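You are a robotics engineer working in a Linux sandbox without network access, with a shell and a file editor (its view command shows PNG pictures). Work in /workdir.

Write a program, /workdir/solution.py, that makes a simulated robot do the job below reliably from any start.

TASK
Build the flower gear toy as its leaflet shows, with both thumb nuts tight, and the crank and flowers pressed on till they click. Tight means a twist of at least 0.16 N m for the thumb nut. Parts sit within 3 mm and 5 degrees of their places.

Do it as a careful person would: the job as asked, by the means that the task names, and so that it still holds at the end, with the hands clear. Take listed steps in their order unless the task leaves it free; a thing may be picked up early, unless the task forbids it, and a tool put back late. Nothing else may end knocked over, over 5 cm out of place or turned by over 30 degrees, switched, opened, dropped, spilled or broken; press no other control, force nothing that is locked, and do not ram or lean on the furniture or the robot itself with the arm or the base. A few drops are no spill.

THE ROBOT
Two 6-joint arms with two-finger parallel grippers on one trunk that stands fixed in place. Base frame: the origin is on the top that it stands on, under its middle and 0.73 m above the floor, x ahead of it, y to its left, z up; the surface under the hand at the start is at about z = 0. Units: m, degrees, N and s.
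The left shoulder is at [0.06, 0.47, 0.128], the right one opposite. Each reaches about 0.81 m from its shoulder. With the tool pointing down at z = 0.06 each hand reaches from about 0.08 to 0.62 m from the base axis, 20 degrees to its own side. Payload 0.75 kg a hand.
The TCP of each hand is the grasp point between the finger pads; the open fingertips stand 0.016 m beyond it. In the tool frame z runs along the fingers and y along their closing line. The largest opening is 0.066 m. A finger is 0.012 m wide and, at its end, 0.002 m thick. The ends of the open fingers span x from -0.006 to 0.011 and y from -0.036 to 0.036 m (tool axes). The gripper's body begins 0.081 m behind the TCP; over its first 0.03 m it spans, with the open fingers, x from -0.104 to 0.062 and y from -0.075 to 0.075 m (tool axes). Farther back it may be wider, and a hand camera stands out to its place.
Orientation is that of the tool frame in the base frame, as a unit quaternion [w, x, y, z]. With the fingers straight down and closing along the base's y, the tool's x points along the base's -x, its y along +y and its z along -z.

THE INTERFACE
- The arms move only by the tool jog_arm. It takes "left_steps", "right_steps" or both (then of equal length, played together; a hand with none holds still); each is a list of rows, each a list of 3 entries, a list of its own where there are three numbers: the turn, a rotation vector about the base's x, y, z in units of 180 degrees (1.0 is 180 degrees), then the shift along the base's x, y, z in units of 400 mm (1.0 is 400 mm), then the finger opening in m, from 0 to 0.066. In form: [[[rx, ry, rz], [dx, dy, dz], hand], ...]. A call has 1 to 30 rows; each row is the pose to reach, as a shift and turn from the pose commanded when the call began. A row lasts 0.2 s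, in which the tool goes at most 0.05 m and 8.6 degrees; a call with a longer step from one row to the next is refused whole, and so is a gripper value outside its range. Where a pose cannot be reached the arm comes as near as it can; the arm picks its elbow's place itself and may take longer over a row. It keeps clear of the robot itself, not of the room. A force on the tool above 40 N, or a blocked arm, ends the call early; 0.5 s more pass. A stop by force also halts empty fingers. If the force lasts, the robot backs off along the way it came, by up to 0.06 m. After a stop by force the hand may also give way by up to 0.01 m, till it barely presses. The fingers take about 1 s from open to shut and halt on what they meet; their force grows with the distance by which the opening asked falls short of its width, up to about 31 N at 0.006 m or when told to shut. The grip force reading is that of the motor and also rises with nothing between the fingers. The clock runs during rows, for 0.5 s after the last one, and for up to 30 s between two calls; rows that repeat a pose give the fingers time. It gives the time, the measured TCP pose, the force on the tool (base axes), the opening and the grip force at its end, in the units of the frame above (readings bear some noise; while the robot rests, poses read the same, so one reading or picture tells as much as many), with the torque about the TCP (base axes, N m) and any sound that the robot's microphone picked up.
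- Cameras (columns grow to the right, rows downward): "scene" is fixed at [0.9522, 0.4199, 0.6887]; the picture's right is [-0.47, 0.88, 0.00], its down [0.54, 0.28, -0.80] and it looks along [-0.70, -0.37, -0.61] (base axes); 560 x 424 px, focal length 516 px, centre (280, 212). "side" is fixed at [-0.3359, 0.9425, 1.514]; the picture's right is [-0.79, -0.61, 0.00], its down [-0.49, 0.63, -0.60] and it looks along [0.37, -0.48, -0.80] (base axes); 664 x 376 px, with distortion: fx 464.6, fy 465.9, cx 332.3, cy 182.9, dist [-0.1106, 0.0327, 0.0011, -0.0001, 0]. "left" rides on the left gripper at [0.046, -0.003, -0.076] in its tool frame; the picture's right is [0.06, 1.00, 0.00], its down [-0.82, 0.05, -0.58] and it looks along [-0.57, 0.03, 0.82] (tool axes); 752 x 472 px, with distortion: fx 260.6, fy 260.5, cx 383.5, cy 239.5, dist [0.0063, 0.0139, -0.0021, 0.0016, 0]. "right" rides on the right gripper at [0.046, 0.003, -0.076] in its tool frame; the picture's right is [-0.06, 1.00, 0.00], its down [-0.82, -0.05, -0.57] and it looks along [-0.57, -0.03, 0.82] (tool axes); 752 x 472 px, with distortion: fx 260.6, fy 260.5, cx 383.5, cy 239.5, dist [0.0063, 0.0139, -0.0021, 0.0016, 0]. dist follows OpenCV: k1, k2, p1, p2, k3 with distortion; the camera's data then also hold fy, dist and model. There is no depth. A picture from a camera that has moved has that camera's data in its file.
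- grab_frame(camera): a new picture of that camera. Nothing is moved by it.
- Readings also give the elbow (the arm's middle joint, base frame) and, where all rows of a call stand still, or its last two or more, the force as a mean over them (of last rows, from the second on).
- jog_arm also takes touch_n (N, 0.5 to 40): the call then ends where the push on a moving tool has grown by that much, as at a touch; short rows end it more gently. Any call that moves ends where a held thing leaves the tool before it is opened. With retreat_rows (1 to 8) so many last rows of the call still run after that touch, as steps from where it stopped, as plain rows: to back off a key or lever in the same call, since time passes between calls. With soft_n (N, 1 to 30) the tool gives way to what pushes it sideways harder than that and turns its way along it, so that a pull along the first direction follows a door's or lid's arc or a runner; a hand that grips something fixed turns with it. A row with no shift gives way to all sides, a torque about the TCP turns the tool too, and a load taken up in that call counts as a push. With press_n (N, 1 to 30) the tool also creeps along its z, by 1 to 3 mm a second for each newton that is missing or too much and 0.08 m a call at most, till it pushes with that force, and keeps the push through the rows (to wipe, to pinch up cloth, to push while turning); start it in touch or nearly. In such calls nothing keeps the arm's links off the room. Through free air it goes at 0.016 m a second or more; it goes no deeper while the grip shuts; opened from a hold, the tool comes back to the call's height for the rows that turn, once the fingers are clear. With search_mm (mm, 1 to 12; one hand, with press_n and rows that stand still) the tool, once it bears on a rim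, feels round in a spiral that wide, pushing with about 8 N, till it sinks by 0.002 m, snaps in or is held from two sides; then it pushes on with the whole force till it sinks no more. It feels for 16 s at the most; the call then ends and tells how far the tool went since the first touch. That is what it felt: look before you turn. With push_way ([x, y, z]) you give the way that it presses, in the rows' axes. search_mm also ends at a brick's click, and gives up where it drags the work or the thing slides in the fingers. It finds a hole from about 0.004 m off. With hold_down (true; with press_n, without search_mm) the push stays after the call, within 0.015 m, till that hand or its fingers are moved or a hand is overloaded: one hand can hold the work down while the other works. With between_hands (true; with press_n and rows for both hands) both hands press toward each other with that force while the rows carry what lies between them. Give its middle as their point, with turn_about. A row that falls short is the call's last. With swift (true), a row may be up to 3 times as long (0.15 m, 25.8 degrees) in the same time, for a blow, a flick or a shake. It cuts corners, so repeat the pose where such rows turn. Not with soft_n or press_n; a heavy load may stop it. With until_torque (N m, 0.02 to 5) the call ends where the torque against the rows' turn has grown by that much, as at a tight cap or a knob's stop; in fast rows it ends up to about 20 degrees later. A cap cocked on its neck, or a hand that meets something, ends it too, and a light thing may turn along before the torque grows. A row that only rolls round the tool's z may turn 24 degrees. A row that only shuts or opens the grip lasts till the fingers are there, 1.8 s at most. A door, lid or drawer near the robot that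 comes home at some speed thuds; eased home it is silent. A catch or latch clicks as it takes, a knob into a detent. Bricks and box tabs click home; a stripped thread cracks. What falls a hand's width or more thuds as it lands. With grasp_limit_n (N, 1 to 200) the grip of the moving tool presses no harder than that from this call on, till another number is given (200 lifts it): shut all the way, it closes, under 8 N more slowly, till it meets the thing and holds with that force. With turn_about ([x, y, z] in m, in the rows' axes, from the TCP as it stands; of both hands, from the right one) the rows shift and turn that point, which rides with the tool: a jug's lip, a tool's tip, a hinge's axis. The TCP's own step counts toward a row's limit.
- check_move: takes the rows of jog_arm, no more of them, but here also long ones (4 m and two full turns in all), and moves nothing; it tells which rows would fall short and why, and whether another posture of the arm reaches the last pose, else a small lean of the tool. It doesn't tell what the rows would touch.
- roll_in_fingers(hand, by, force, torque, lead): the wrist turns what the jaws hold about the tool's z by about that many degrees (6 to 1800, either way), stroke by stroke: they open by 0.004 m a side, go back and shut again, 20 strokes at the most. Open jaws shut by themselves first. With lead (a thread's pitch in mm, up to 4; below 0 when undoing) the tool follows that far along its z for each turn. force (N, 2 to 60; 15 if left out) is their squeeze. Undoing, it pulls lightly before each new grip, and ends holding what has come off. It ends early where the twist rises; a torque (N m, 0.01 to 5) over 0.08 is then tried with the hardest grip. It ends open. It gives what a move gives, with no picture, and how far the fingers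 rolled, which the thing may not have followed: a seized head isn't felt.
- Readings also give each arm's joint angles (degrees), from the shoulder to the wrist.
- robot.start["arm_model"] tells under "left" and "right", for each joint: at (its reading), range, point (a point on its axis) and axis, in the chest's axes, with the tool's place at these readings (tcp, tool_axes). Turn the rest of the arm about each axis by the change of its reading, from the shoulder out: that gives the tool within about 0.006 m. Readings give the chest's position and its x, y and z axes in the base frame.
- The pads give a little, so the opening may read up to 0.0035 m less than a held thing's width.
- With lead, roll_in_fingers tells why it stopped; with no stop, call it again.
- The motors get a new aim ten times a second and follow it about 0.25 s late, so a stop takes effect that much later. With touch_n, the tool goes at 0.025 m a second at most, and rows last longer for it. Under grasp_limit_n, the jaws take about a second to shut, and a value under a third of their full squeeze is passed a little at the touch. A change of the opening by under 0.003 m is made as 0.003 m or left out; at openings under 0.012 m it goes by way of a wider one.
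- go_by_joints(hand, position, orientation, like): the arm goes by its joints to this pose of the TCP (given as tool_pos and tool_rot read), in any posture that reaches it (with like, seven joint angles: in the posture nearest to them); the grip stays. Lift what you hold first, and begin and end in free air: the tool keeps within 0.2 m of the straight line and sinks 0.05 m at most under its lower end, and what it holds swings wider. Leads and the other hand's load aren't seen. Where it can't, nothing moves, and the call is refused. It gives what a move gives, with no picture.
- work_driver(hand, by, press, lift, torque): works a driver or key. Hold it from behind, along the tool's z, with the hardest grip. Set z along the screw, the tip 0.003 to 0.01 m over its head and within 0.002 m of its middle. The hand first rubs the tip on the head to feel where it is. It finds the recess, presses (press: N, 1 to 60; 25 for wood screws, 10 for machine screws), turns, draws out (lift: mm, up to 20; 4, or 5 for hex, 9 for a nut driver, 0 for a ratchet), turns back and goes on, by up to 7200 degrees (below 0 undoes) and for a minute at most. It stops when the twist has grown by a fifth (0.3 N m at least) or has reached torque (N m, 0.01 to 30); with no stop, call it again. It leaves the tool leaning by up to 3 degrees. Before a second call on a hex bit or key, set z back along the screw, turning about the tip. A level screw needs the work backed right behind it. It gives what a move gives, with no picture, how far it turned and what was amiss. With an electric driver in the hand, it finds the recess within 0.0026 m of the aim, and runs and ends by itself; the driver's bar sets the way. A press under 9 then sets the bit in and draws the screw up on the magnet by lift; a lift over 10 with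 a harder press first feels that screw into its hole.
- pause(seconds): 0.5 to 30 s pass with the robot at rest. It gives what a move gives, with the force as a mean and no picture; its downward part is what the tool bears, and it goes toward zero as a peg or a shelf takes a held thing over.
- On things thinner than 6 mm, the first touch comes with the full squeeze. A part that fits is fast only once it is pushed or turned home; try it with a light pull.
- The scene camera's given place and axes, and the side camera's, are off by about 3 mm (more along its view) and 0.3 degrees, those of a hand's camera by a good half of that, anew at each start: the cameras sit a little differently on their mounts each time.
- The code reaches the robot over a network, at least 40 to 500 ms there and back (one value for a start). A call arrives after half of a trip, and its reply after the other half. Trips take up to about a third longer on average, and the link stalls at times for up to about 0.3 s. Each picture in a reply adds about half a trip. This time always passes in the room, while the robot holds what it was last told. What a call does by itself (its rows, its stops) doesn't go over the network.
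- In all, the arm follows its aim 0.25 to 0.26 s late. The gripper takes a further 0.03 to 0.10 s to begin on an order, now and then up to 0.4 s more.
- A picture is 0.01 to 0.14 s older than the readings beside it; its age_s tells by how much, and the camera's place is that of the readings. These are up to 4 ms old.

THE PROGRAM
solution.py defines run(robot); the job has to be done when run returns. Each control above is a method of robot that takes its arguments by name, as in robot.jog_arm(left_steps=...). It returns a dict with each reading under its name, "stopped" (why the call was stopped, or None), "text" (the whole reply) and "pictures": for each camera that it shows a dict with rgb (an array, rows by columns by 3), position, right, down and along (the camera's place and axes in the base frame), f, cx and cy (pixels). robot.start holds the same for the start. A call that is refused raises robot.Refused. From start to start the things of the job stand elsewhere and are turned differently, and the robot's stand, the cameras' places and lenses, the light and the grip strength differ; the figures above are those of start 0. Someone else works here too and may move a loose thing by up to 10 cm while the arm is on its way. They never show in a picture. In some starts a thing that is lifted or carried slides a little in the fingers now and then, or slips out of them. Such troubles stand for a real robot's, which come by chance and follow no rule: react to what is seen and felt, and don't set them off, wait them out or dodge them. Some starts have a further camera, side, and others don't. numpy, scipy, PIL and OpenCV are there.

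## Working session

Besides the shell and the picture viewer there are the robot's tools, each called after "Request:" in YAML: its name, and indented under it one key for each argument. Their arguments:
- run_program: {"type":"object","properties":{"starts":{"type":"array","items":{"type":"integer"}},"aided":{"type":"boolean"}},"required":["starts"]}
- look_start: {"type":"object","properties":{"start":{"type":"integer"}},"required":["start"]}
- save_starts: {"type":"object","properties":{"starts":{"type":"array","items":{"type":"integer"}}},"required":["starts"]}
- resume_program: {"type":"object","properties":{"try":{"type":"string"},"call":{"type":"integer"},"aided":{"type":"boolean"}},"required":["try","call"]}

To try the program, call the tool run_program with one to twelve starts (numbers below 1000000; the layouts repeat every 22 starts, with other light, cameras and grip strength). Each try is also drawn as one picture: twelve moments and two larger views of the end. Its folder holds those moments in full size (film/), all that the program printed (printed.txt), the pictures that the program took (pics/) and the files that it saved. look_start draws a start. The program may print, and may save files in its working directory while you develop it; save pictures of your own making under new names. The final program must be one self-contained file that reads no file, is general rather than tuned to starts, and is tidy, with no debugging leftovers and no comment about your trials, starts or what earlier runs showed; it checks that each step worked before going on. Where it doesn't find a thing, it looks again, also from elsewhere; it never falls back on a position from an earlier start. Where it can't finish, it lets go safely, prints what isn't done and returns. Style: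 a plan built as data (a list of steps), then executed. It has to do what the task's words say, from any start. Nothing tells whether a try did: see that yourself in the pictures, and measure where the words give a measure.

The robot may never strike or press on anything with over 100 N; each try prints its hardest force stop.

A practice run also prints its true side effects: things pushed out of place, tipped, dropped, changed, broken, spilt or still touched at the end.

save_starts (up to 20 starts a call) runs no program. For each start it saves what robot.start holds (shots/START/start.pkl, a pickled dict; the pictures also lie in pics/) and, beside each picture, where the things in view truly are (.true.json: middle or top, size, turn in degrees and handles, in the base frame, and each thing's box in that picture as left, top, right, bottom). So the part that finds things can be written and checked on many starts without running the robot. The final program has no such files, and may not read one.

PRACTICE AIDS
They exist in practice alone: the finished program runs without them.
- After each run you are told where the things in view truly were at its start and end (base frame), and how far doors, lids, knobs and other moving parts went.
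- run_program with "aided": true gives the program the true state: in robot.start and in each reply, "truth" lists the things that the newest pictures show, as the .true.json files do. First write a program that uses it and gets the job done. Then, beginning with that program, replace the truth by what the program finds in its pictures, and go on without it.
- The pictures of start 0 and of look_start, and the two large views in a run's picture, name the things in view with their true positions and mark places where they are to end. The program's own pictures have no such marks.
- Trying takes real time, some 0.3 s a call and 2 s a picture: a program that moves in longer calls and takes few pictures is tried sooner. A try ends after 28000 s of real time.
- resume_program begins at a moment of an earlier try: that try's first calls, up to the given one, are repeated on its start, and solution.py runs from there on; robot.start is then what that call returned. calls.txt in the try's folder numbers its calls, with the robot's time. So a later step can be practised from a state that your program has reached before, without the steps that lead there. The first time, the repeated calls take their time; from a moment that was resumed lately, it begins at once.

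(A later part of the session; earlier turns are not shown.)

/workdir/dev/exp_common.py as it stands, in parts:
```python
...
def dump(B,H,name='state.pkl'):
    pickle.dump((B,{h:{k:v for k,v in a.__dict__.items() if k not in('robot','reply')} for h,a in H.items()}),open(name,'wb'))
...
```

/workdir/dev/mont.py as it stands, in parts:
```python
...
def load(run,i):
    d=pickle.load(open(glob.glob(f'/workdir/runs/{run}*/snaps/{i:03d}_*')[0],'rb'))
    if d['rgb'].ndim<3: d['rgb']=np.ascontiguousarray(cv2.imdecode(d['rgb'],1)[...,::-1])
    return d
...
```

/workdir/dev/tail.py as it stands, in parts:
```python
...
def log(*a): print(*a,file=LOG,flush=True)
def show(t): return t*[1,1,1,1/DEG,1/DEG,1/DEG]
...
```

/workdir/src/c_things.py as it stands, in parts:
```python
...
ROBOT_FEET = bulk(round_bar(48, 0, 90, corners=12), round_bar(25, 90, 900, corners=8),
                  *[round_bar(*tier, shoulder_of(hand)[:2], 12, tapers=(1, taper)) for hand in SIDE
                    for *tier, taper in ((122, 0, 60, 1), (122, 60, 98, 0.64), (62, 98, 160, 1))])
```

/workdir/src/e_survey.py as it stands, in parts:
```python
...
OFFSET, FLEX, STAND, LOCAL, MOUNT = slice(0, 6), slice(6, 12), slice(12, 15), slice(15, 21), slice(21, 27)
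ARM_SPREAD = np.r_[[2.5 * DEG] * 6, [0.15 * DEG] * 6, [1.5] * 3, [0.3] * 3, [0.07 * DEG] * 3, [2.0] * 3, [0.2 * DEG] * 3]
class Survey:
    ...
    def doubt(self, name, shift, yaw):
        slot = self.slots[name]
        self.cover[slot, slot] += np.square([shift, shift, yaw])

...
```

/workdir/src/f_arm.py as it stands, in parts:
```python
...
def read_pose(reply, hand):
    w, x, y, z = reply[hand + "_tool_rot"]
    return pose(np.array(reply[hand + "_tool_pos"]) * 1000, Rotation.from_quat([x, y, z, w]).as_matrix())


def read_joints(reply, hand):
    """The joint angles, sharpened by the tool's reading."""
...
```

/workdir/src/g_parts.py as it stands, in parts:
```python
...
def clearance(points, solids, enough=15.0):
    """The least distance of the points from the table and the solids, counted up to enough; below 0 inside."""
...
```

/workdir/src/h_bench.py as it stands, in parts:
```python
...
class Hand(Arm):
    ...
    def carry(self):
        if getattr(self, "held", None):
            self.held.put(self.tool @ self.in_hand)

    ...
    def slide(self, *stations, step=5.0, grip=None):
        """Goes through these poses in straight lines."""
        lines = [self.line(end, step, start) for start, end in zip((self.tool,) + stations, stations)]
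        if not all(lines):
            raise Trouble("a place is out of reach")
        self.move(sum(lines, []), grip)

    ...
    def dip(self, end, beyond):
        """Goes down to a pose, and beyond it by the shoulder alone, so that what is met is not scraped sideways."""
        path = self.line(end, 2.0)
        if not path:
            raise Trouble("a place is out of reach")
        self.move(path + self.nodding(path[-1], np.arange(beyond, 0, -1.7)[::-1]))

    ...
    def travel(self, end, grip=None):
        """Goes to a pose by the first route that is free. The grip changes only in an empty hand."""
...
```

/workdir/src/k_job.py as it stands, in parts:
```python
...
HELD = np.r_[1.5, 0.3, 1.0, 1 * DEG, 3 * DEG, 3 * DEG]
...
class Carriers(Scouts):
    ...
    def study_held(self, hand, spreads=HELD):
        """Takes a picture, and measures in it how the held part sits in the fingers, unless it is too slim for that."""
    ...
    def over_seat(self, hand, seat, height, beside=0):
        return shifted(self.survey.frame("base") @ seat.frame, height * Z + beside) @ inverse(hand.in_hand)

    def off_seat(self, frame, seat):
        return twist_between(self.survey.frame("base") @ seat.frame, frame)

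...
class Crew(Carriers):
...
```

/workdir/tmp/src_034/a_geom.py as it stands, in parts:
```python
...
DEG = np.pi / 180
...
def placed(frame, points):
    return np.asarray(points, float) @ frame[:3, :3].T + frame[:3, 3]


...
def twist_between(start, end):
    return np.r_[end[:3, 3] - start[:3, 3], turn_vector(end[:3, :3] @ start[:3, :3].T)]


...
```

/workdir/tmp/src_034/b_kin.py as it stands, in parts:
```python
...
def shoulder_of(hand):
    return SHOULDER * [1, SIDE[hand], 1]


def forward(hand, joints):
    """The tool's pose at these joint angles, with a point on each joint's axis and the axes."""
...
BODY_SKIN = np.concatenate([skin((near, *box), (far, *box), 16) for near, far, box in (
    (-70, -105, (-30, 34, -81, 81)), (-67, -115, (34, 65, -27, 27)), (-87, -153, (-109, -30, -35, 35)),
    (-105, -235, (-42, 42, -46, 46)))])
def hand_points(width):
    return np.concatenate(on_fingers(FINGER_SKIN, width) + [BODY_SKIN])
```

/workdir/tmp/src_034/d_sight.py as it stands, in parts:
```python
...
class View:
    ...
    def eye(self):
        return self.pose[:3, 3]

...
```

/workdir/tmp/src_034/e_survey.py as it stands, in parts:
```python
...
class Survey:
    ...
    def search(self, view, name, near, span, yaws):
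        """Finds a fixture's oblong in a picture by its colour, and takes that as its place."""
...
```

View /workdir/tmp/a.png

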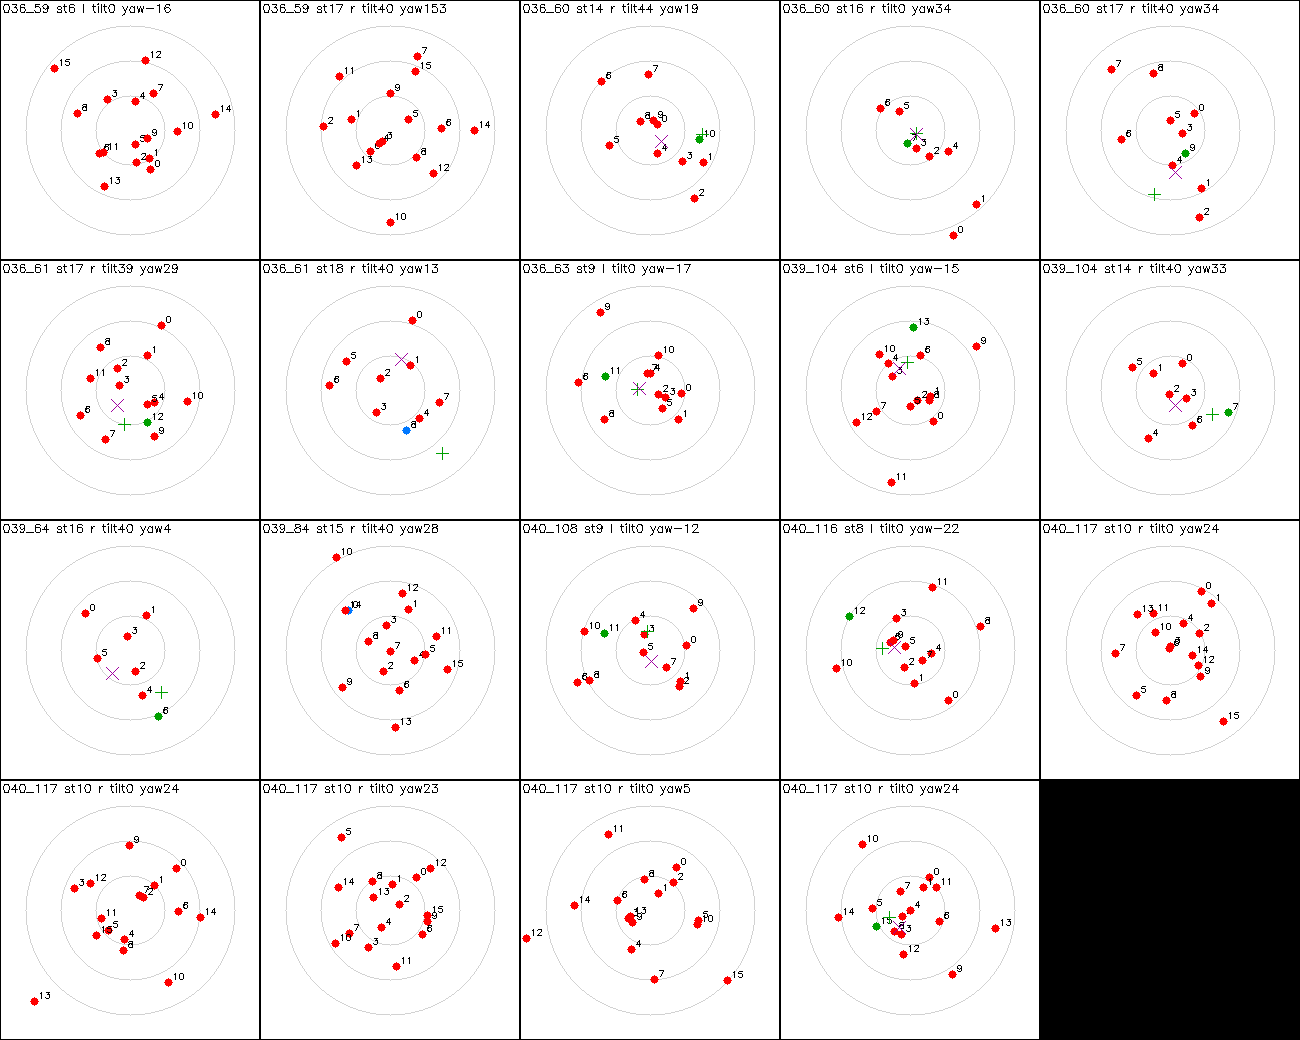

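```bash
cd /workdir; cat > dev/exp7.py <<'EOF'
def engage(self, hand, seat, depth=5.0, stray=3.8, ways=None, catch=1.0):
    part=hand.held; rng=np.random.default_rng(1)
    hand.travel(self.over_seat(hand, seat, seat.entry + 22)); self.study_held(hand)
    off=lambda: show(self.off_seat(part.frame, seat))[:3]
    for k in range(36):
        aim=np.r_[rng.uniform(-1.5,1.5,2),0] if k>1 else 0*Z
        hand.slide(self.over_seat(hand, seat, seat.entry + 12, aim), step=3.0)
        self.study_held(hand, HELD / 2); hover=off(); near=None
        if k%3==2:
            hand.slide(self.over_seat(hand, seat, seat.entry + 2, aim), step=2.0)
            self.study_held(hand, HELD / 2); near=off()
        hand.dip(self.over_seat(hand, seat, seat.entry - 3, aim), 5.0)
        read=off(); f=hand.reply[hand.hand + "_force"]
        kept=self.survey.state.copy(), self.survey.cover.copy(), hand.in_hand.copy()
        slot=self.survey.slots[hand.hand][LOCAL]; self.survey.cover[slot,slot]+=(3*ARM_SPREAD[LOCAL])**2
        self.study_held(hand, HELD); seen=off(); slip=show(twist_between(kept[2],hand.in_hand))
        self.survey.state,self.survey.cover,hand.in_hand=kept; hand.carry()
        log('EXP',k,'aim',aim[:2],'hover',hover[:2],'near',near,'read',read,'seen',seen,'slip',slip,f)
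        self.survey.doubt("base", 0.4, 0.15 * DEG)
    raise SystemError('done')
Crew.engage=engage
EOF
python3 dev/build.py resume=040_start117:10 exp=exp7; python3 -c "
import pickle;print(pickle.load(open('/workdir/runs/040_start117/state10.pkl','rb'))['calls'])"
```

```text
2270 lines
220
```

Request:
resume_program:
  try: "040_start117"
  call: 220
  aided: true

```text
start 117: the program ran to its end; ended at 611 s after 188 calls; force stops 0; side effects: toy gear pink is still touched; picture: runs/041_start117/film.png
truly, at the start (base frame, m): gear toy base middle [0.28, -0.033, 0.027], turned -86.0 degrees; green hub gear middle [0.202, 0.419, 0.028], turned 71.0 degrees; red hub gear middle [0.404, 0.386, 0.034], turned 42.0 degrees; yellow hub gear middle [0.278, 0.312, 0.034], turned 178.0 degrees; blue hub gear middle [0.325, 0.198, 0.034], turned 128.0 degrees; pink hub gear middle [0.379, 0.292, 0.034], turned 122.0 degrees; bridge strip middle [0.4, -0.025, 0.018], turned -90.0 degrees; gift sign middle [0.235, -0.4, 0.026], turned -90.0 degrees; green crank middle [0.422, -0.409, 0.015], turned -88.0 degrees; red flower middle [0.187, -0.347, 0.013], turned 105.0 degrees; yellow flower middle [0.316, -0.444, 0.028], turned -115.0 degrees; blue flower middle [0.29, -0.364, 0.028], turned -176.0 degrees; pink flower middle [0.285, -0.246, 0.028], turned -139.0 degrees; thumb nut middle [0.174, -0.018, 0.007], turned 107.0 degrees; thumb nut middle [0.407, -0.271, 0.024], turned -33.0 degrees; bridge rest middle [0.4, -0.025, 0.007], turned -90.0 degrees
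truly, at the end (base frame, m): gear toy base middle [0.28, -0.033, 0.027], turned -86.0 degrees; green hub gear middle [0.284, 0.062, 0.041], turned 106.0 degrees; red hub gear middle [0.288, 0.01, 0.041], turned 41.0 degrees; yellow hub gear middle [0.293, -0.038, 0.041], turned -160.0 degrees; blue hub gear middle [0.296, -0.083, 0.041], turned 154.0 degrees; pink hub gear middle [0.3, -0.123, 0.061], turned 6.0 degrees; bridge strip middle [0.4, -0.025, 0.018], turned -90.0 degrees; gift sign middle [0.235, -0.4, 0.026], turned -90.0 degrees; green crank middle [0.422, -0.409, 0.015], turned -88.0 degrees; red flower middle [0.187, -0.347, 0.013], turned 105.0 degrees; yellow flower middle [0.316, -0.444, 0.028], turned -115.0 degrees; blue flower middle [0.29, -0.364, 0.028], turned -176.0 degrees; pink flower middle [0.285, -0.246, 0.028], turned -139.0 degrees; thumb nut middle [0.174, -0.018, 0.007], turned 107.0 degrees; thumb nut middle [0.407, -0.271, 0.024], turned -33.0 degrees; bridge rest middle [0.4, -0.025, 0.007], turned -90.0 degrees
FAILED at step 10 fit_gear ['pink'] SystemError('done')
```

```bash
cd /workdir; grep EXP runs/041_start117/log.txt | sed 's/  */ /g' | cut -c1-230
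```

```text
EXP 0 aim [0. 0.] hover [-0.89 -0.78] near None read [ 1.03 1.24 19.4 ] seen [ 1.04 1.22 19.68] slip [-0.04 0.22 -0.15 -0.75 0.02 0.2 ] [-1.2, -2.5, 14.8]
EXP 1 aim [0. 0.] hover [ 0.27 -0.03] near None read [-1.13 -1.6 11.56] seen [-0.85 -1.79 11.66] slip [-0.03 0.06 0.06 -0.22 0.05 -0.12] [-1.2, 0.5, 3.6]
EXP 2 aim [0.04 1.35] hover [0.76 1.09] near [-0.07 0.03 21.28] read [ 0.97 0.94 14.64] seen [-1.51 -0.39 15.71] slip [ 2.76 -0.3 -0.99 1.25 7.35 1.99] [1.9, -0.4, 6.7]
EXP 3 aim [-1.07 1.35] hover [-3.21 0.45] near None read [ 0.65 2.04 19.71] seen [ 0.8 1.94 19.96] slip [ 0.14 -0.08 -0.23 0.42 0.45 0.21] [-1.3, -3.7, 13.8]
EXP 4 aim [-0.56 -0.23] hover [0.29 0.6 ] near None read [-1.36 -1.39 12.14] seen [-1.28 -1.34 12.34] slip [ 0.04 0. -0.12 0.21 0.07 0.06] [0.0, 0.0, 4.1]
EXP 5 aim [ 0.98 -0.27] hover [ 0.81 -0.51] near [ 1.16 -1.74 21.24] read [ 2.23 1. 20.19] seen [ 1.89 0.86 20.16] slip [ 0.35 0.01 -0.09 0.09 0.92 0.19] [-1.2, -1.1, 14.4]
EXP 6 aim [ 0.15 -1.42] hover [-0.39 -1.65] near None read [ 1.23 0.76 20.1 ] seen [ 1.38 0.68 20.14] slip [ 0.01 -0.02 0.08 0.17 0.17 0.1 ] [-1.2, -0.1, 15.2]
EXP 7 aim [0.76 0.11] hover [ 0.12 -0.09] near None read [-0.29 -0.97 11.83] seen [-0.07 -1.27 11.73] slip [0.01 0. 0.02 0.06 0.1 0.01] [0.3, 1.1, 3.5]
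EXP 8 aim [-0.51 0.87] hover [0.27 0.99] near [-1.98 0.65 21.49] read [-0.76 -0.01 13.21] seen [-0.6 -0.55 12.73] slip [ 0.06 -0.24 -0.08 0.48 0.22 0.12] [-1.1, 0.3, 1.9]
EXP 9 aim [-0.59 -0.14] hover [-0.36 -0.02] near None read [ 0.53 1.51 19.75] seen [ 0.92 1.65 19.77] slip [-0.2 -0.04 -0.1 0.1 -0.65 0.44] [-2.0, -3.0, 14.5]
EXP 10 aim [-1.1 -0.29] hover [0.02 0.42] near None read [ 0.06 0.67 19.76] seen [ 0.38 0.75 19.99] slip [-0.01 -0.03 -0.02 0.03 -0.1 0.03] [-3.8, -5.3, 14.3]
EXP 11 aim [-0.89 -0.71] hover [-0.6 -1.25] near [-2.17 -1.34 21.54] read [ 0.73 0.53 14.51] seen [ 0.7 0.53 14.49] slip [-0.01 0.01 0.04 -0.07 0.05 0.02] [-1.6, -3.5, 2.8]
EXP 12 aim [ 0.75 -0.66] hover [ 0.15 -0.54] near None read [-0.48 -1.44 11.94] seen [-0.24 -1.46 11.77] slip [-0.02 0.02 0.09 -0.06 -0.04 0.05] [0.2, 1.1, 4.8]
EXP 13 aim [-0.04 1.44] hover [-0.19 0.68] near None read [-1.43 -0.76 10.96] seen [-1.29 -0.9 10.91] slip [-0.01 0. 0.04 0.02 -0.07 0.1 ] [-0.7, -2.1, 2.9]
EXP 14 aim [1.38 0.67] hover [1.1 1.1] near [ 1.03 -0.35 21.65] read [-0.08 -0.61 11.44] seen [ 0.01 -0.73 11.6 ] slip [-0.03 0.02 0.08 -0.08 0.05 -0.04] [0.2, 0.1, 2.9]
EXP 15 aim [ 0.12 -0.67] hover [ 0.55 -0.08] near None read [-0.65 -1.56 11.37] seen [-0.5 -1.66 11.47] slip [-0.02 0.02 0.09 -0.01 0.01 0.02] [-1.0, -2.5, 2.5]
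EXP 16 aim [-1.02 1.41] hover [-0.46 1.32] near None read [-0.85 3.08 20.23] seen [-0.44 2.91 20.31] slip [ 0.01 -0.04 0.02 0.18 0.02 0.08] [-2.4, -3.6, 15.2]
EXP 17 aim [ 0.05 -1.15] hover [-0.64 -0.95] near [-0.78 -1.25 21.8 ] read [ 1.48 1.26 19.77] seen [ 1.1 1.28 19.8 ] slip [-0.01 0.04 0.08 -0.1 0.17 -0.03] [0.0, 1.3, 13.6]
EXP 18 aim [0.37 0.83] hover [0.48 0.25] near None read [-0.22 -1.24 11.9 ] seen [-0.16 -1.28 11.95] slip [-0.02 0.02 0.1 -0.03 0.01 0.11] [1.1, 0.2, 2.7]
EXP 19 aim [0.34 1.25] hover [0.4 0.79] near None read [-1.6 0.15 11.2 ] seen [-1.42 -0.06 11.31] slip [-0.03 0.01 0.09 0.05 -0.04 0.09] [1.0, -0.1, 2.9]
EXP 20 aim [-1.38 0.09] hover [-1.1 0.45] near [-1.39 -0.3 21.57] read [-1.39 -1.04 11.98] seen [-1.54 -1.22 12.01] slip [ 0.03 0.02 -0.08 -0.08 0.03 0.02] [-1.7, -1.8, 2.5]
EXP 21 aim [-0.12 -1.31] hover [-0.81 -1.27] near None read [ 0.62 0.61 19.76] seen [ 0.85 0.6 19.75] slip [-0.08 0.04 0.24 -0.12 0.16 0.04] [-3.2, -3.0, 14.0]
EXP 22 aim [0.42 1.06] hover [ 0.78 -0.02] near None read [-0.84 0.12 11.81] seen [-0.67 -0.29 12.12] slip [-0.01 0.02 0. -0.06 -0.06 0.01] [0.0, 0.2, 3.3]
EXP 23 aim [ 0.28 -0.72] hover [ 1.19 -0.24] near [-0.01 -1.56 21.35] read [ 0.84 0.86 19.67] seen [ 1.09 0.88 19.74] slip [-0.06 -0.03 0.24 0.01 0.27 0.03] [-2.5, -3.2, 16.1]
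EXP 24 aim [1.02 0.03] hover [ 1. -0.27] near None read [-0.33 -1.34 11.37] seen [ 0.08 -1.36 11.32] slip [-0.02 0. 0.05 0.07 0.04 0.08] [-0.7, -1.0, 2.0]
EXP 25 aim [0.03 0.76] hover [-0.48 1.04] near None read [-1.45 -0.88 11.07] seen [-1.18 -0.97 10.97] slip [-0.01 -0. 0. 0.11 -0.07 0.09] [-0.8, -2.4, 1.8]
EXP 26 aim [-1.06 0.96] hover [-0.51 0.77] near [-0.97 0.66 20.61] read [-1.42 -0.2 11.61] seen [-1.59 -0.31 11.53] slip [-0. 0. -0.02 0. 0.03 0.06] [-0.2, -1.3, 3.1]
EXP 27 aim [0.55 0.86] hover [0.34 0.36] near None read [-0.89 -1.16 10.59] seen [-0.68 -1.3 10.92] slip [ 0.01 0.02 -0.03 0.06 -0.09 0.06] [-0.4, 0.0, 3.4]
EXP 28 aim [-0.93 0.91] hover [-0.97 0.36] near None read [-0.7 2.23 20.11] seen [-0.42 2.04 20.16] slip [-0.04 -0.07 0.05 0.26 -0.16 0.09] [-4.4, -5.5, 16.7]
EXP 29 aim [-0.93 -1.26] hover [-0.63 -1.16] near [-0.65 -2.25 22.35] read [ 0.38 0.45 19.84] seen [ 0.43 0.31 19.9 ] slip [-0.04 -0.03 0.16 0.11 0.08 0.05] [-3.6, -4.3, 15.7]
EXP 30 aim [1.07 1.08] hover [1.08 1.03] near None read [-0.48 -0.22 11.22] seen [-0.38 -0.27 11.38] slip [-0. 0.03 -0.02 -0.01 -0.05 -0.03] [0.0, 0.9, 3.6]
EXP 31 aim [ 1.13 -0.08] hover [0.22 0.27] near None read [-0.11 -1.46 11.55] seen [-0.16 -1.5 11.61] slip [-0.03 0.02 0.03 0.01 -0.1 0.02] [-1.8, -1.7, 1.4]
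EXP 32 aim [-0.68 -1.48] hover [-0.9 -1.17] near [-1.09 -1.97 22.23] read [-0.31 -0.96 20.14] seen [-0.02 -0.76 20.1 ] slip [-0. -0.01 0.04 0.09 0.01 0.04] [-2.6, -4.6, 13.6]
EXP 33 aim [0.44 0.66] hover [ 0.2 -0.34] near None read [-1.13 -1.18 11.71] seen [-0.88 -1.24 11.54] slip [-0.01 0.02 0.06 -0.01 0.03 -0.02] [-0.9, -0.2, 3.1]
EXP 34 aim [ 1.01 -0.65] hover [ 0.36 -0.62] near None read [ 1.55 1.02 19.82] seen [ 1.72 1.11 19.86] slip [-0.05 -0. 0.17 0.01 0.09 0.09] [-2.5, -2.6, 13.8]
EXP 35 aim [-0.85 0.42] hover [-0.52 -0.15] near [-2.16 -1.51 21.59] read [ 0.51 3.17 20.14] seen [ 0.65 3.06 20.24] slip [-0.01 -0.02 -0.01 0.01 -0.07 0.02] [-5.4, -7.8, 11.4]
```

```bash
cd /workdir; cat > dev/t_gain.py <<'EOF'
import glob,re,numpy as np,sys,pickle
np.set_printoptions(precision=1,suppress=True,linewidth=220)
seqs=[]; num=r'-?\d+\.?\d*'
ENTRY=lambda s:14 if s<6 else 20 if s<11 else 17.5 if s==11 else 10.1 if s<14 else 8.4 if s<19 else 7
for f in sorted(sum([glob.glob('/workdir/runs/%s_*/log.txt'%r) for r in sys.argv[1:]],[])):
    cur=None
    for l in open(f):
        if l.startswith('STEP'): step=int(l.split()[1])
        if l.startswith(' leg'):
            t,y=map(int,re.findall(r'tilt(\d+) yaw(-?\d+)',l)[-1]); cur=dict(run=f.split('/')[3],step=step,hand=l.split()[1],tilt=t,yaw=y,pecks=[],hit=False,open=True); seqs.append(cur)
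        if cur and cur['open']:
            if l.startswith('  peck'): cur['pecks'].append(np.array(re.findall(num,l),float))
            if l.startswith('  bear'): cur['pecks'][-1][2:8]=np.array(re.findall(num,l),float)[:6]
            if l.startswith(('  down','  press','  first turn','  upright')): cur['hit']=True; cur['open']=False
            if l.startswith('TROUBLE'): cur['open']=False
seqs=[s for s in seqs if s['pecks']]
for s in seqs:
    d=np.zeros(2); A=[];L=[]
    for p in s['pecks']:
        A.append(p[:2]-d); L.append(p[2:4]-A[-1]); d=d+0.3*(p[2:4]-p[:2])
    s['A'],s['L']=np.array(A),np.array(L)
pickle.dump(seqs,open('/workdir/tmp/seqs.pkl','wb'))
G=np.stack(np.meshgrid(*[np.arange(-5,5.1,0.2)]*2),-1).reshape(-1,2)
def like(S,g,sig,r,top,cond=True):
    tot=0
    for s in S:
        n=len(s['A']); miss=s['L'][:n-s['hit']]
        c=-g*miss.mean(0) if len(miss) else np.zeros(2)
        w=1/(1+((G-c)**2).sum(1)/(4*sig**2))**3; w/=w.sum()
        P=top/(1+(((G[None]-s['A'][:,None])**2).sum(2)/r**2)**2)
        for k in range(n):
            p=P[k] if (k==n-1 and s['hit']) else 1-P[k]
            if k or not cond: tot+=np.log((w*p).sum())
            w=w*p; w/=w.sum()
    return tot
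for name,test in dict(axle=lambda s:s['step']<6,gear=lambda s:5<s['step']<11,flower_up=lambda s:13<s['step']<18 and s['tilt']<25,flower_lean=lambda s:13<s['step']<18 and s['tilt']>=25,crank=lambda s:s['step']==18).items():
    S=[s for s in seqs if test(s)]; M=[s for s in S if len(s['A'])>1]
    print(name,len(S),'first hit %.2f'%(1-len(M)/len(S)),'mean L of misses',np.mean([s['L'][:len(s['A'])-s['hit']].mean(0) for s in M],0))
    for g in (-0.5,-0.25,0,0.25,0.5,0.75,1):
        best=max((like(M,g,sig,r,top),sig,r,top) for sig in (0.3,0.5,0.8,1.2) for r in (0.6,0.9,1.2,1.6) for top in (0.7,0.95))
        print('   g',g,'%.1f'%best[0],best[1:])
EOF
python3 dev/t_gain.py 036 039 040
```

```text
axle 131 first hit 0.84 mean L of misses [ 0.5 -0.1]
   g -0.5 -23.5 (0.3, 1.6, 0.95)
   g -0.25 -19.6 (0.3, 1.6, 0.95)
   g 0 -16.9 (0.3, 1.6, 0.95)
   g 0.25 -15.5 (0.3, 1.2, 0.95)
   g 0.5 -15.0 (0.3, 1.2, 0.95)
   g 0.75 -16.5 (0.3, 1.6, 0.95)
   g 1 -18.7 (0.3, 1.6, 0.95)
gear 131 first hit 0.79 mean L of misses [ 0.9 -0.6]
   g -0.5 -53.5 (0.5, 1.6, 0.95)
   g -0.25 -51.5 (0.8, 1.6, 0.7)
   g 0 -48.2 (0.3, 0.9, 0.95)
   g 0.25 -46.5 (0.5, 0.9, 0.95)
   g 0.5 -49.6 (0.5, 0.6, 0.95)
   g 0.75 -55.0 (0.8, 0.9, 0.95)
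   g 1 -58.4 (1.2, 1.6, 0.95)
flower_up 77 first hit 0.70 mean L of misses [-0.2 -0.4]
   g -0.5 -34.7 (0.3, 1.6, 0.7)
   g -0.25 -30.4 (0.3, 1.6, 0.7)
   g 0 -28.6 (0.3, 1.6, 0.7)
   g 0.25 -28.2 (0.3, 1.6, 0.7)
   g 0.5 -28.0 (0.3, 1.6, 0.7)
   g 0.75 -27.9 (0.3, 1.6, 0.7)
   g 1 -28.1 (0.3, 1.6, 0.7)
flower_lean 22 first hit 0.45 mean L of misses [-0.1  0.3]
   g -0.5 -27.7 (1.2, 1.6, 0.95)
   g -0.25 -27.5 (1.2, 1.2, 0.95)
   g 0 -27.3 (1.2, 1.2, 0.95)
   g 0.25 -27.3 (1.2, 0.9, 0.95)
   g 0.5 -27.5 (1.2, 0.9, 0.95)
   g 0.75 -28.2 (1.2, 0.9, 0.95)
   g 1 -29.0 (1.2, 0.9, 0.95)
crank 25 first hit 0.56 mean L of misses [-0.3  1.2]
   g -0.5 -20.8 (0.3, 1.6, 0.7)
   g -0.25 -18.5 (0.3, 1.6, 0.7)
   g 0 -17.5 (0.3, 1.6, 0.7)
   g 0.25 -17.3 (0.5, 1.6, 0.7)
   g 0.5 -16.8 (0.5, 1.6, 0.7)
   g 0.75 -16.6 (0.5, 1.6, 0.7)
   g 1 -16.8 (0.5, 1.6, 0.95)
```

```bash
cd /workdir; cat > dev/t_gain2.py <<'EOF'
import pickle,numpy as np
np.set_printoptions(precision=1,suppress=True,linewidth=220)
seqs=pickle.load(open('/workdir/tmp/seqs.pkl','rb'))
S=[s for s in seqs if s['step']==19]
for s in S:
    if len(s['A'])>1: print(s['run'],s['hit'],'aims',s['A'][:,0],'landings',(s['A']+s['L'])[:,0])
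print('first hits',np.array([s['L'][0,0] for s in S if len(s['A'])==1]))
G=np.arange(-5,5.1,0.1)
def like(S,g,sig,r,top):
    tot=0
    for s in S:
        n=len(s['A']); miss=s['L'][:n-s['hit'],0]; c=-g*miss.mean()
        w=1/(1+(G-c)**2/(4*sig**2))**3; w/=w.sum(); P=top/(1+((G[None]-s['A'][:,:1])**2/r**2)**2)
        for k in range(n):
            p=P[k] if (k==n-1 and s['hit']) else 1-P[k]
            if k: tot+=np.log((w*p).sum())
            w=w*p; w/=w.sum()
    return tot
M=[s for s in S if len(s['A'])>1]
for g in (-0.5,0,0.25,0.5,0.75,1):
    best=max((like(M,g,sig,r,top),sig,r,top) for sig in (0.3,0.5,0.8,1.2) for r in (0.4,0.6,0.9,1.2,1.6) for top in (0.7,0.95)); print(g,'%.1f'%best[0],best[1:])
for s in seqs:
    if s['step'] in (11,12,13) and len(s['A'])>1: print(s['run'],s['step'],s['hit'],s['A'].tolist() and np.round(s['A'],1).tolist(),np.round(s['L'],1).tolist())
EOF
python3 dev/t_gain2.py
```

```text
036_start59 True aims [-0.   0.5 -0.1] landings [-1.6  0.8 -0.9]
036_start60 True aims [-0.  -0.4] landings [1.3 0.1]
036_start61 True aims [-0.  -0.6] landings [0.  0.3]
039_start104 True aims [-0.  -0.6  0.8  1.  -1.2] landings [ 0.1 -0.5  0.2  1.5 -0.6]
039_start64 True aims [-0.  -0.5] landings [ 0.7 -0.1]
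039_start70 True aims [-0.  -0.3 -0.1 -0.7 -0.2] landings [ 1.1 -0.7  1.9 -0.5 -0. ]
039_start84 True aims [-0.  -0.6] landings [ 1.  -0.2]
040_start116 True aims [-0.   0.6] landings [-0.1  0.5]
040_start117 True aims [-0.  -0.7] landings [0.2 0. ]
040_start118 True aims [-0.  -0.3] landings [ 1.1 -0.6]
040_start120 True aims [-0.   0.6 -0.8] landings [-0.1  0.3 -0.8]
040_start122 True aims [-0.  -0.3 -0.   0.3 -0.3 -0.5 -0.8] landings [ 1.1 -0.9 -1.1  1.8  0.9  0.9 -1. ]
first hits [-0.7 -0.7  0.1  0.1 -1.1 -0.7  0.1 -0.7 -1.  -0.3 -0.5  0.2]
-0.5 -17.8 (0.8, 1.6, 0.95)
0 -17.0 (0.8, 1.6, 0.95)
0.25 -16.8 (0.5, 0.9, 0.95)
0.5 -17.0 (0.8, 1.6, 0.95)
0.75 -17.2 (0.8, 1.6, 0.95)
1 -17.4 (0.8, 1.6, 0.95)
036_start59 13 True [[-0.0, -0.0], [0.6, 0.1]] [[-2.1, -0.2], [-1.0, -0.1]]
036_start61 12 True [[-0.0, -0.0], [0.7, -0.2]] [[-1.3, 0.5], [-0.2, -0.4]]
039_start64 12 True [[-0.0, -0.0], [0.5, -0.6]] [[-0.8, 0.9], [-0.1, -0.4]]
039_start99 13 True [[-0.0, -0.0], [-0.3, -0.4]] [[0.9, 1.4], [-0.6, 0.9]]
040_start119 12 True [[-0.0, -0.0], [0.5, 0.5]] [[-0.7, -0.5], [-0.3, -0.6]]
040_start131 12 True [[-0.0, -0.0], [0.7, -0.1]] [[-1.3, 0.4], [0.2, -1.0]]
```

```bash
cd /workdir; cat > dev/t_body.py <<'EOF'
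import sys,glob,pickle,re; sys.path.insert(0,'/workdir/src')
from k_job import *
np.set_printoptions(precision=1,suppress=True,linewidth=220)
for f in sorted(glob.glob('/workdir/runs/0[34]*/log.pkl')):
    for c,name,kw,r in pickle.load(open(f,'rb')):
        if "robot's body" in r['text']:
            hand='right' if 'right_steps' in kw else 'left'; q=read_joints(r,hand); T,pts,_=forward(hand,q)
            local=placed(T,hand_points(r[hand+'_width']*1000))-shoulder_of(hand)*[1,1,0]; rad=np.hypot(local[:,0],local[:,1])
            print(f.split('/')[3],c,'q',q/DEG,'tcp',T[:3,3],'rel',T[:3,3]-shoulder_of(hand)*[1,1,0],'wrist',pts[4],'clear %.1f'%clearance(placed(T,hand_points(66))+0*Z,[(ROBOT_FEET,np.eye(4))],60) ,'minrad %.0f at z %.0f'%(rad.min(),local[rad.argmin(),2]),re.search(r'short by[^)]*',r['text']).group(0))
EOF
python3 dev/t_body.py
```

```text
034_start62 62 q [  16.4  -23.   144.7    7.2   72.1 -138.8] tcp [ 193.4 -405.7   77.1] rel [133.4  64.3  77.1] wrist [ 245.4 -415.4  269.7] clear 4.4 minrad 89 at z 159 short by 0.0 m and 3.0 degrees
034_start62 65 q [ 53.5 -31.2 145.4 -16.5  75.2 127.4] tcp [ 187.4 -390.   102.8] rel [127.4  80.  102.8] wrist [ 160.8 -333.7  292.6] clear 14.6 minrad 69 at z 177 short by 0.022 m and 0.0 degrees
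040_start113 421 q [ 26.3 -18.3 151.5  -9.6  51.9 -42.9] tcp [ 219.9 -420.2   29.3] rel [159.9  49.8  29.3] wrist [ 222.7 -389.6  226.6] clear -3.2 minrad 88 at z 102 short by 0.005 m and 0.0 degrees
040_start113 442 q [ 25.5 -24.3 148.4  -8.9  60.7 135. ] tcp [ 219.5 -423.7   60.5] rel [159.5  46.3  60.5] wrist [ 222.1 -392.6  257.7] clear 4.7 minrad 89 at z 132 short by 0.004 m and 0.0 degrees
040_start113 465 q [ 26.9 -19.7 151.4 -10.   52.8 -42.2] tcp [ 219.9 -419.9   33.8] rel [159.9  50.1  33.8] wrist [ 219.9 -389.   231.1] clear -1.9 minrad 88 at z 105 short by 0.005 m and 0.0 degrees
040_start113 486 q [ 25.9 -25.4 148.6  -9.1  61.1 135.5] tcp [ 218.7 -423.7   63.5] rel [158.7  46.3  63.5] wrist [ 218.9 -392.9  260.8] clear 5.3 minrad 88 at z 134 short by 0.007 m and 0.0 degrees
040_start117 830 q [ 66.  -19.6 151.  -17.8  57.5 -93.3] tcp [ 170.2 -349.1   41.1] rel [110.2 120.9  41.1] wrist [ 133.6 -304.8  232.4] clear 0.6 minrad 82 at z 117 short by 0.005 m and 0.0 degrees
```

```bash
cd /workdir; cat > dev/t_body2.py <<'EOF'
import sys,glob,pickle,re; sys.path.insert(0,'/workdir/src')
from k_job import *
np.set_printoptions(precision=1,suppress=True,linewidth=220)
ok=[]
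for f in sorted(glob.glob('/workdir/runs/03[4-9]*/log.pkl')+glob.glob('/workdir/runs/040*/log.pkl')):
    for c,name,kw,r in pickle.load(open(f,'rb')):
        if name!='jog_arm': continue
        hand='right' if 'right_steps' in kw else 'left'; T=read_pose(r,hand)
        d=np.linalg.norm(placed(T,BODY_SKIN)-shoulder_of(hand),axis=1); row=(round(d.min(),1),f.split('/')[3],c,BODY_SKIN[d.argmin()],T[:3,3])
        if "robot's body" in r['text']: print('BAD',*row)
        else: ok.append(row)
for row in sorted(ok,key=lambda r:r[0])[:25]: print(*row)
EOF
python3 dev/t_body2.py
```

```text
BAD 94.1 034_start62 62 [-30.  81. -70.] [ 193.3 -405.7   77.2]
BAD 84.3 034_start62 65 [-30. -81. -70.] [ 187.4 -390.   102.8]
BAD 90.4 040_start113 421 [ 34.   81.  -93.3] [ 219.8 -420.2   29.3]
BAD 89.1 040_start113 442 [-30. -81. -70.] [ 219.4 -423.7   60.5]
BAD 89.3 040_start113 465 [ 34.   81.  -81.7] [ 219.9 -419.9   33.7]
BAD 87.9 040_start113 486 [-30. -81. -70.] [ 218.6 -423.7   63.5]
BAD 82.6 040_start117 830 [-30.   81.  -81.7] [ 170.1 -349.2   41.1]
82.2 040_start117 828 [-30.  81. -70.] [ 167.2 -347.7   50.8]
82.5 040_start117 833 [-30.   81.  -81.7] [ 169.7 -349.2   41.1]
82.8 040_start117 852 [ 34. -81. -70.] [ 172.4 -347.6   55.5]
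83.7 040_start118 62 [ 65.  27. -79.] [ 227.4 -475.8   87.6]
83.9 034_start77 579 [ 34.  81. -70.] [ 221.9 -423.4   68.3]
84.1 036_start62 70 [ 25.9  81.  -70. ] [ 186.  -375.2   88. ]
84.7 039_start99 562 [ 34.   81.  -81.7] [ 224.9 -427.6   47.5]
84.7 039_start99 563 [ 34.   81.  -81.7] [ 224.6 -427.4   46.6]
84.8 034_start77 578 [ 34.   81.  -81.7] [ 223.6 -422.3   46.2]
84.9 034_start77 577 [ 34.   81.  -81.7] [ 223.8 -422.    46.6]
85.0 039_start99 564 [ 34.  81. -70.] [ 224.2 -428.    68.4]
85.3 034_start77 575 [ 34.  81. -70.] [ 221.8 -422.2   77.5]
85.3 039_start84 73 [ 25.9  81.  -70. ] [ 186.4 -370.1   84.7]
85.5 040_start117 834 [-30.  81. -70.] [ 163.2 -342.5   69.4]
85.6 039_start99 560 [ 34.  81. -70.] [ 223.3 -428.1   78. ]
85.9 040_start117 856 [ 34. -81. -70.] [ 181.3 -353.6   48.9]
86.6 040_start117 855 [ 34.  -81.  -93.3] [ 182.3 -353.9   26.5]
86.7 040_start117 854 [ 34.  -81.  -93.3] [ 182.3 -353.2   27.4]
87.7 040_start113 489 [-30. -81. -70.] [ 218.5 -423.8   63.2]
87.8 039_start84 76 [ -5.8 -81.  -70. ] [ 177.5 -355.6   90.3]
87.9 039_start84 75 [ -5.8 -81.  -70. ] [ 177.6 -355.7   90.8]
88.1 040_start120 488 [ 34.  -81.  -81.7] [ 208.  -380.    41.5]
88.3 038_start62 1220 [ 34.  81. -70.] [ 228.2 -443.6   66.2]
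88.3 040_start120 487 [ 34.  -81.  -81.7] [ 208.  -379.8   42. ]
88.7 040_start120 485 [ 34. -81. -70.] [ 207.2 -380.    69.5]
```

```bash
cd /workdir; grep -H "TROUBLE" runs/03[1-9]_*/log.txt runs/040_*/log.txt | grep -v withdraw | sed 's/runs\///; s/\/log.txt:TROUBLE//; s/call [0-9]* //' | cut -c1-150 | uniq -c | grep -i "left the tool\|axle\|sign\|not where"; awk '/^STEP 11/,/^STEP 12/' runs/040_start111/log.txt | grep -v "  look" | cut -c1-200
```

```text
      1 031_start45 fit_gear ('yellow',) the yellow gear is not where it was
      1 031_start47 fit_gear ('red',) the left arm was stopped: stopped in row 6 (left hand): the held thing left the tool; the commanded pose is now the meas
      1 031_start47 fit_sign () the sign does not go into its place
      1 031_start48 fit_gear ('green',) the green gear is not where it was
      1 031_start49 fit_gear ('blue',) the blue gear is not where it was
      3 031_start50 fit_sign () the sign does not go into its place
      7 032_start47 fit_sign () there is no free way to a place 
      1 033_start51 fit_gear ('blue',) the blue gear is not where it was 
      1 033_start51 fit_cap ('crank', 'green') the base is not where it was 
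      1 033_start54 fit_cap ('red flower', 'red') the red flower is not where it was 
      7 033_start55 fit_sign () the sign cannot be grasped 
      2 033_start56 fit_cap ('crank', 'green') the base is not where it was 
      1 033_start70 fit_nut ('left',) the left nut is not where it was 
      1 034_start57 fit_gear ('red',) the red gear is not where it was 
      1 034_start57 fit_nut ('left',) the left arm was stopped: stopped in row 7 (left hand): the held thing left the tool; the commanded pose is now the meas
      1 034_start57 fit_cap ('yellow flower', 'yellow') the yellow flower is not where it was 
      1 034_start58 fit_nut ('left',) the left arm was stopped: stopped in row 5 (left hand): the held thing left the tool; the commanded pose is now the meas
      1 034_start58 fit_sign () the sign is not right in its place 
      1 034_start60 fit_sign () the sign is not right in its place 
      6 034_start60 fit_sign () the sign went beside its place 
      1 034_start61 fit_gear ('yellow',) the yellow gear is not where it was 
      1 034_start63 fit_gear ('red',) the left arm was stopped: stopped in row 5 (left hand): the held thing left the tool; the commanded pose is now the meas
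      1 034_start64 fit_gear ('yellow',) the yellow gear is not where it was 
      1 034_start64 fit_sign () the sign went beside its place 
      1 034_start64 fit_sign () the sign is not right in its place 
      5 034_start64 fit_sign () the sign went beside its place 
      1 034_start65 fit_gear ('yellow',) the yellow gear is not where it was 
      1 034_start77 fit_gear ('blue',) the blue gear is not where it was 
      1 034_start92 fit_strip () the right arm was stopped: stopped in row 7 (right hand): the held thing left the tool; the commanded pose is now the measure
      1 036_start59 fit_axle ('pink',) the pink axle is not right in its place 
      1 036_start59 fit_nut ('left',) the left nut is not where it was 
      1 036_start61 fit_cap ('crank', 'green') the crank is not where it was 
      1 036_start92 fit_nut ('left',) the left nut is not where it was 
      1 039_start58 fit_cap ('pink flower', 'pink') the pink flower is not where it was 
      1 039_start70 fit_nut ('left',) the left nut is not where it was 
      1 039_start84 fit_gear ('red',) the red gear is not where it was 
      1 039_start99 fit_gear ('pink',) the pink gear is not where it was 
      1 040_start108 fit_gear ('pink',) the pink gear is not where it was 
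      1 040_start108 fit_cap ('yellow flower', 'yellow') the base is not where it was 
      1 040_start111 fit_gear ('green',) the green gear is not where it was 
      1 040_start111 fit_strip () the right arm was stopped: stopped in row 7 (right hand): the held thing left the tool; the commanded pose is now the measur
      1 040_start115 fit_gear ('pink',) the pink gear is not where it was 
      1 040_start119 fit_gear ('blue',) the blue gear is not where it was 
      1 040_start131 fit_cap ('pink flower', 'pink') the pink flower is not where it was 
STEP 11 fit_strip [] call 264 t 511.3 real 632 cpu 28
  plan 6.6 1 legs, checks 6
 leg right hold 30.0 from [395.79 -12.92  14.  ] tilt0 yaw89 to [297.   -37.25  37.  ] tilt0 yaw86 (43.0, 38.0)
  before 0.90 [ 0.01 -0.05  0.31 -0.   -0.28 -0.01]
  grasp [ 0.29 -0.5  -1.02 -0.12 -0.06 -0.  ] width 29.4 30.0
   >> 269 jog_arm stopped in row 7 (right hand): the held thing left the tool; the commanded pose is now the measured one
TROUBLE fit_strip () call 270 the right arm was stopped: stopped in row 7 (right hand): the held thing left the tool; the commanded pose is now the measured one 
strip 0.86 [396.42 -13.72  13.33] -91.10795807325538 1.5624183025176104
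  plan 6.7 1 legs, checks 4
 leg left hold 30.0 from [396.42 -13.72  13.33] tilt10 yaw-91 to [297.2  -37.15  37.  ] tilt9 yaw-93 (43.0, 38.0)
  before 0.90 [-0.09  0.29  1.76  0.52  0.56  0.14]
  grasp [ 1.02  0.99 -0.8  -0.19 -0.23 -0.29] width 29.4 30.0
  held 0.90 [-0.51 -0.02 -1.8   0.42 -0.41 -0.04]
  held 0.86 [ 0.02 -0.01 -0.11  0.04 -0.03 -0.  ]
  peck [-0. -0.] [-0.53  1.45  9.03  0.51  0.2  -0.19] [-2.8, 3.7, 1.2]
  down [-0.17 -0.33  0.84 -0.26 -0.11  0.01] [3.0, -4.9, 11.7]
  seated 0.88 [-0.03 -0.2   1.43  0.15 -0.42  0.11]
STEP 12 fit_nut ['right'] call 323 t 609.4 real 745 cpu 34
```

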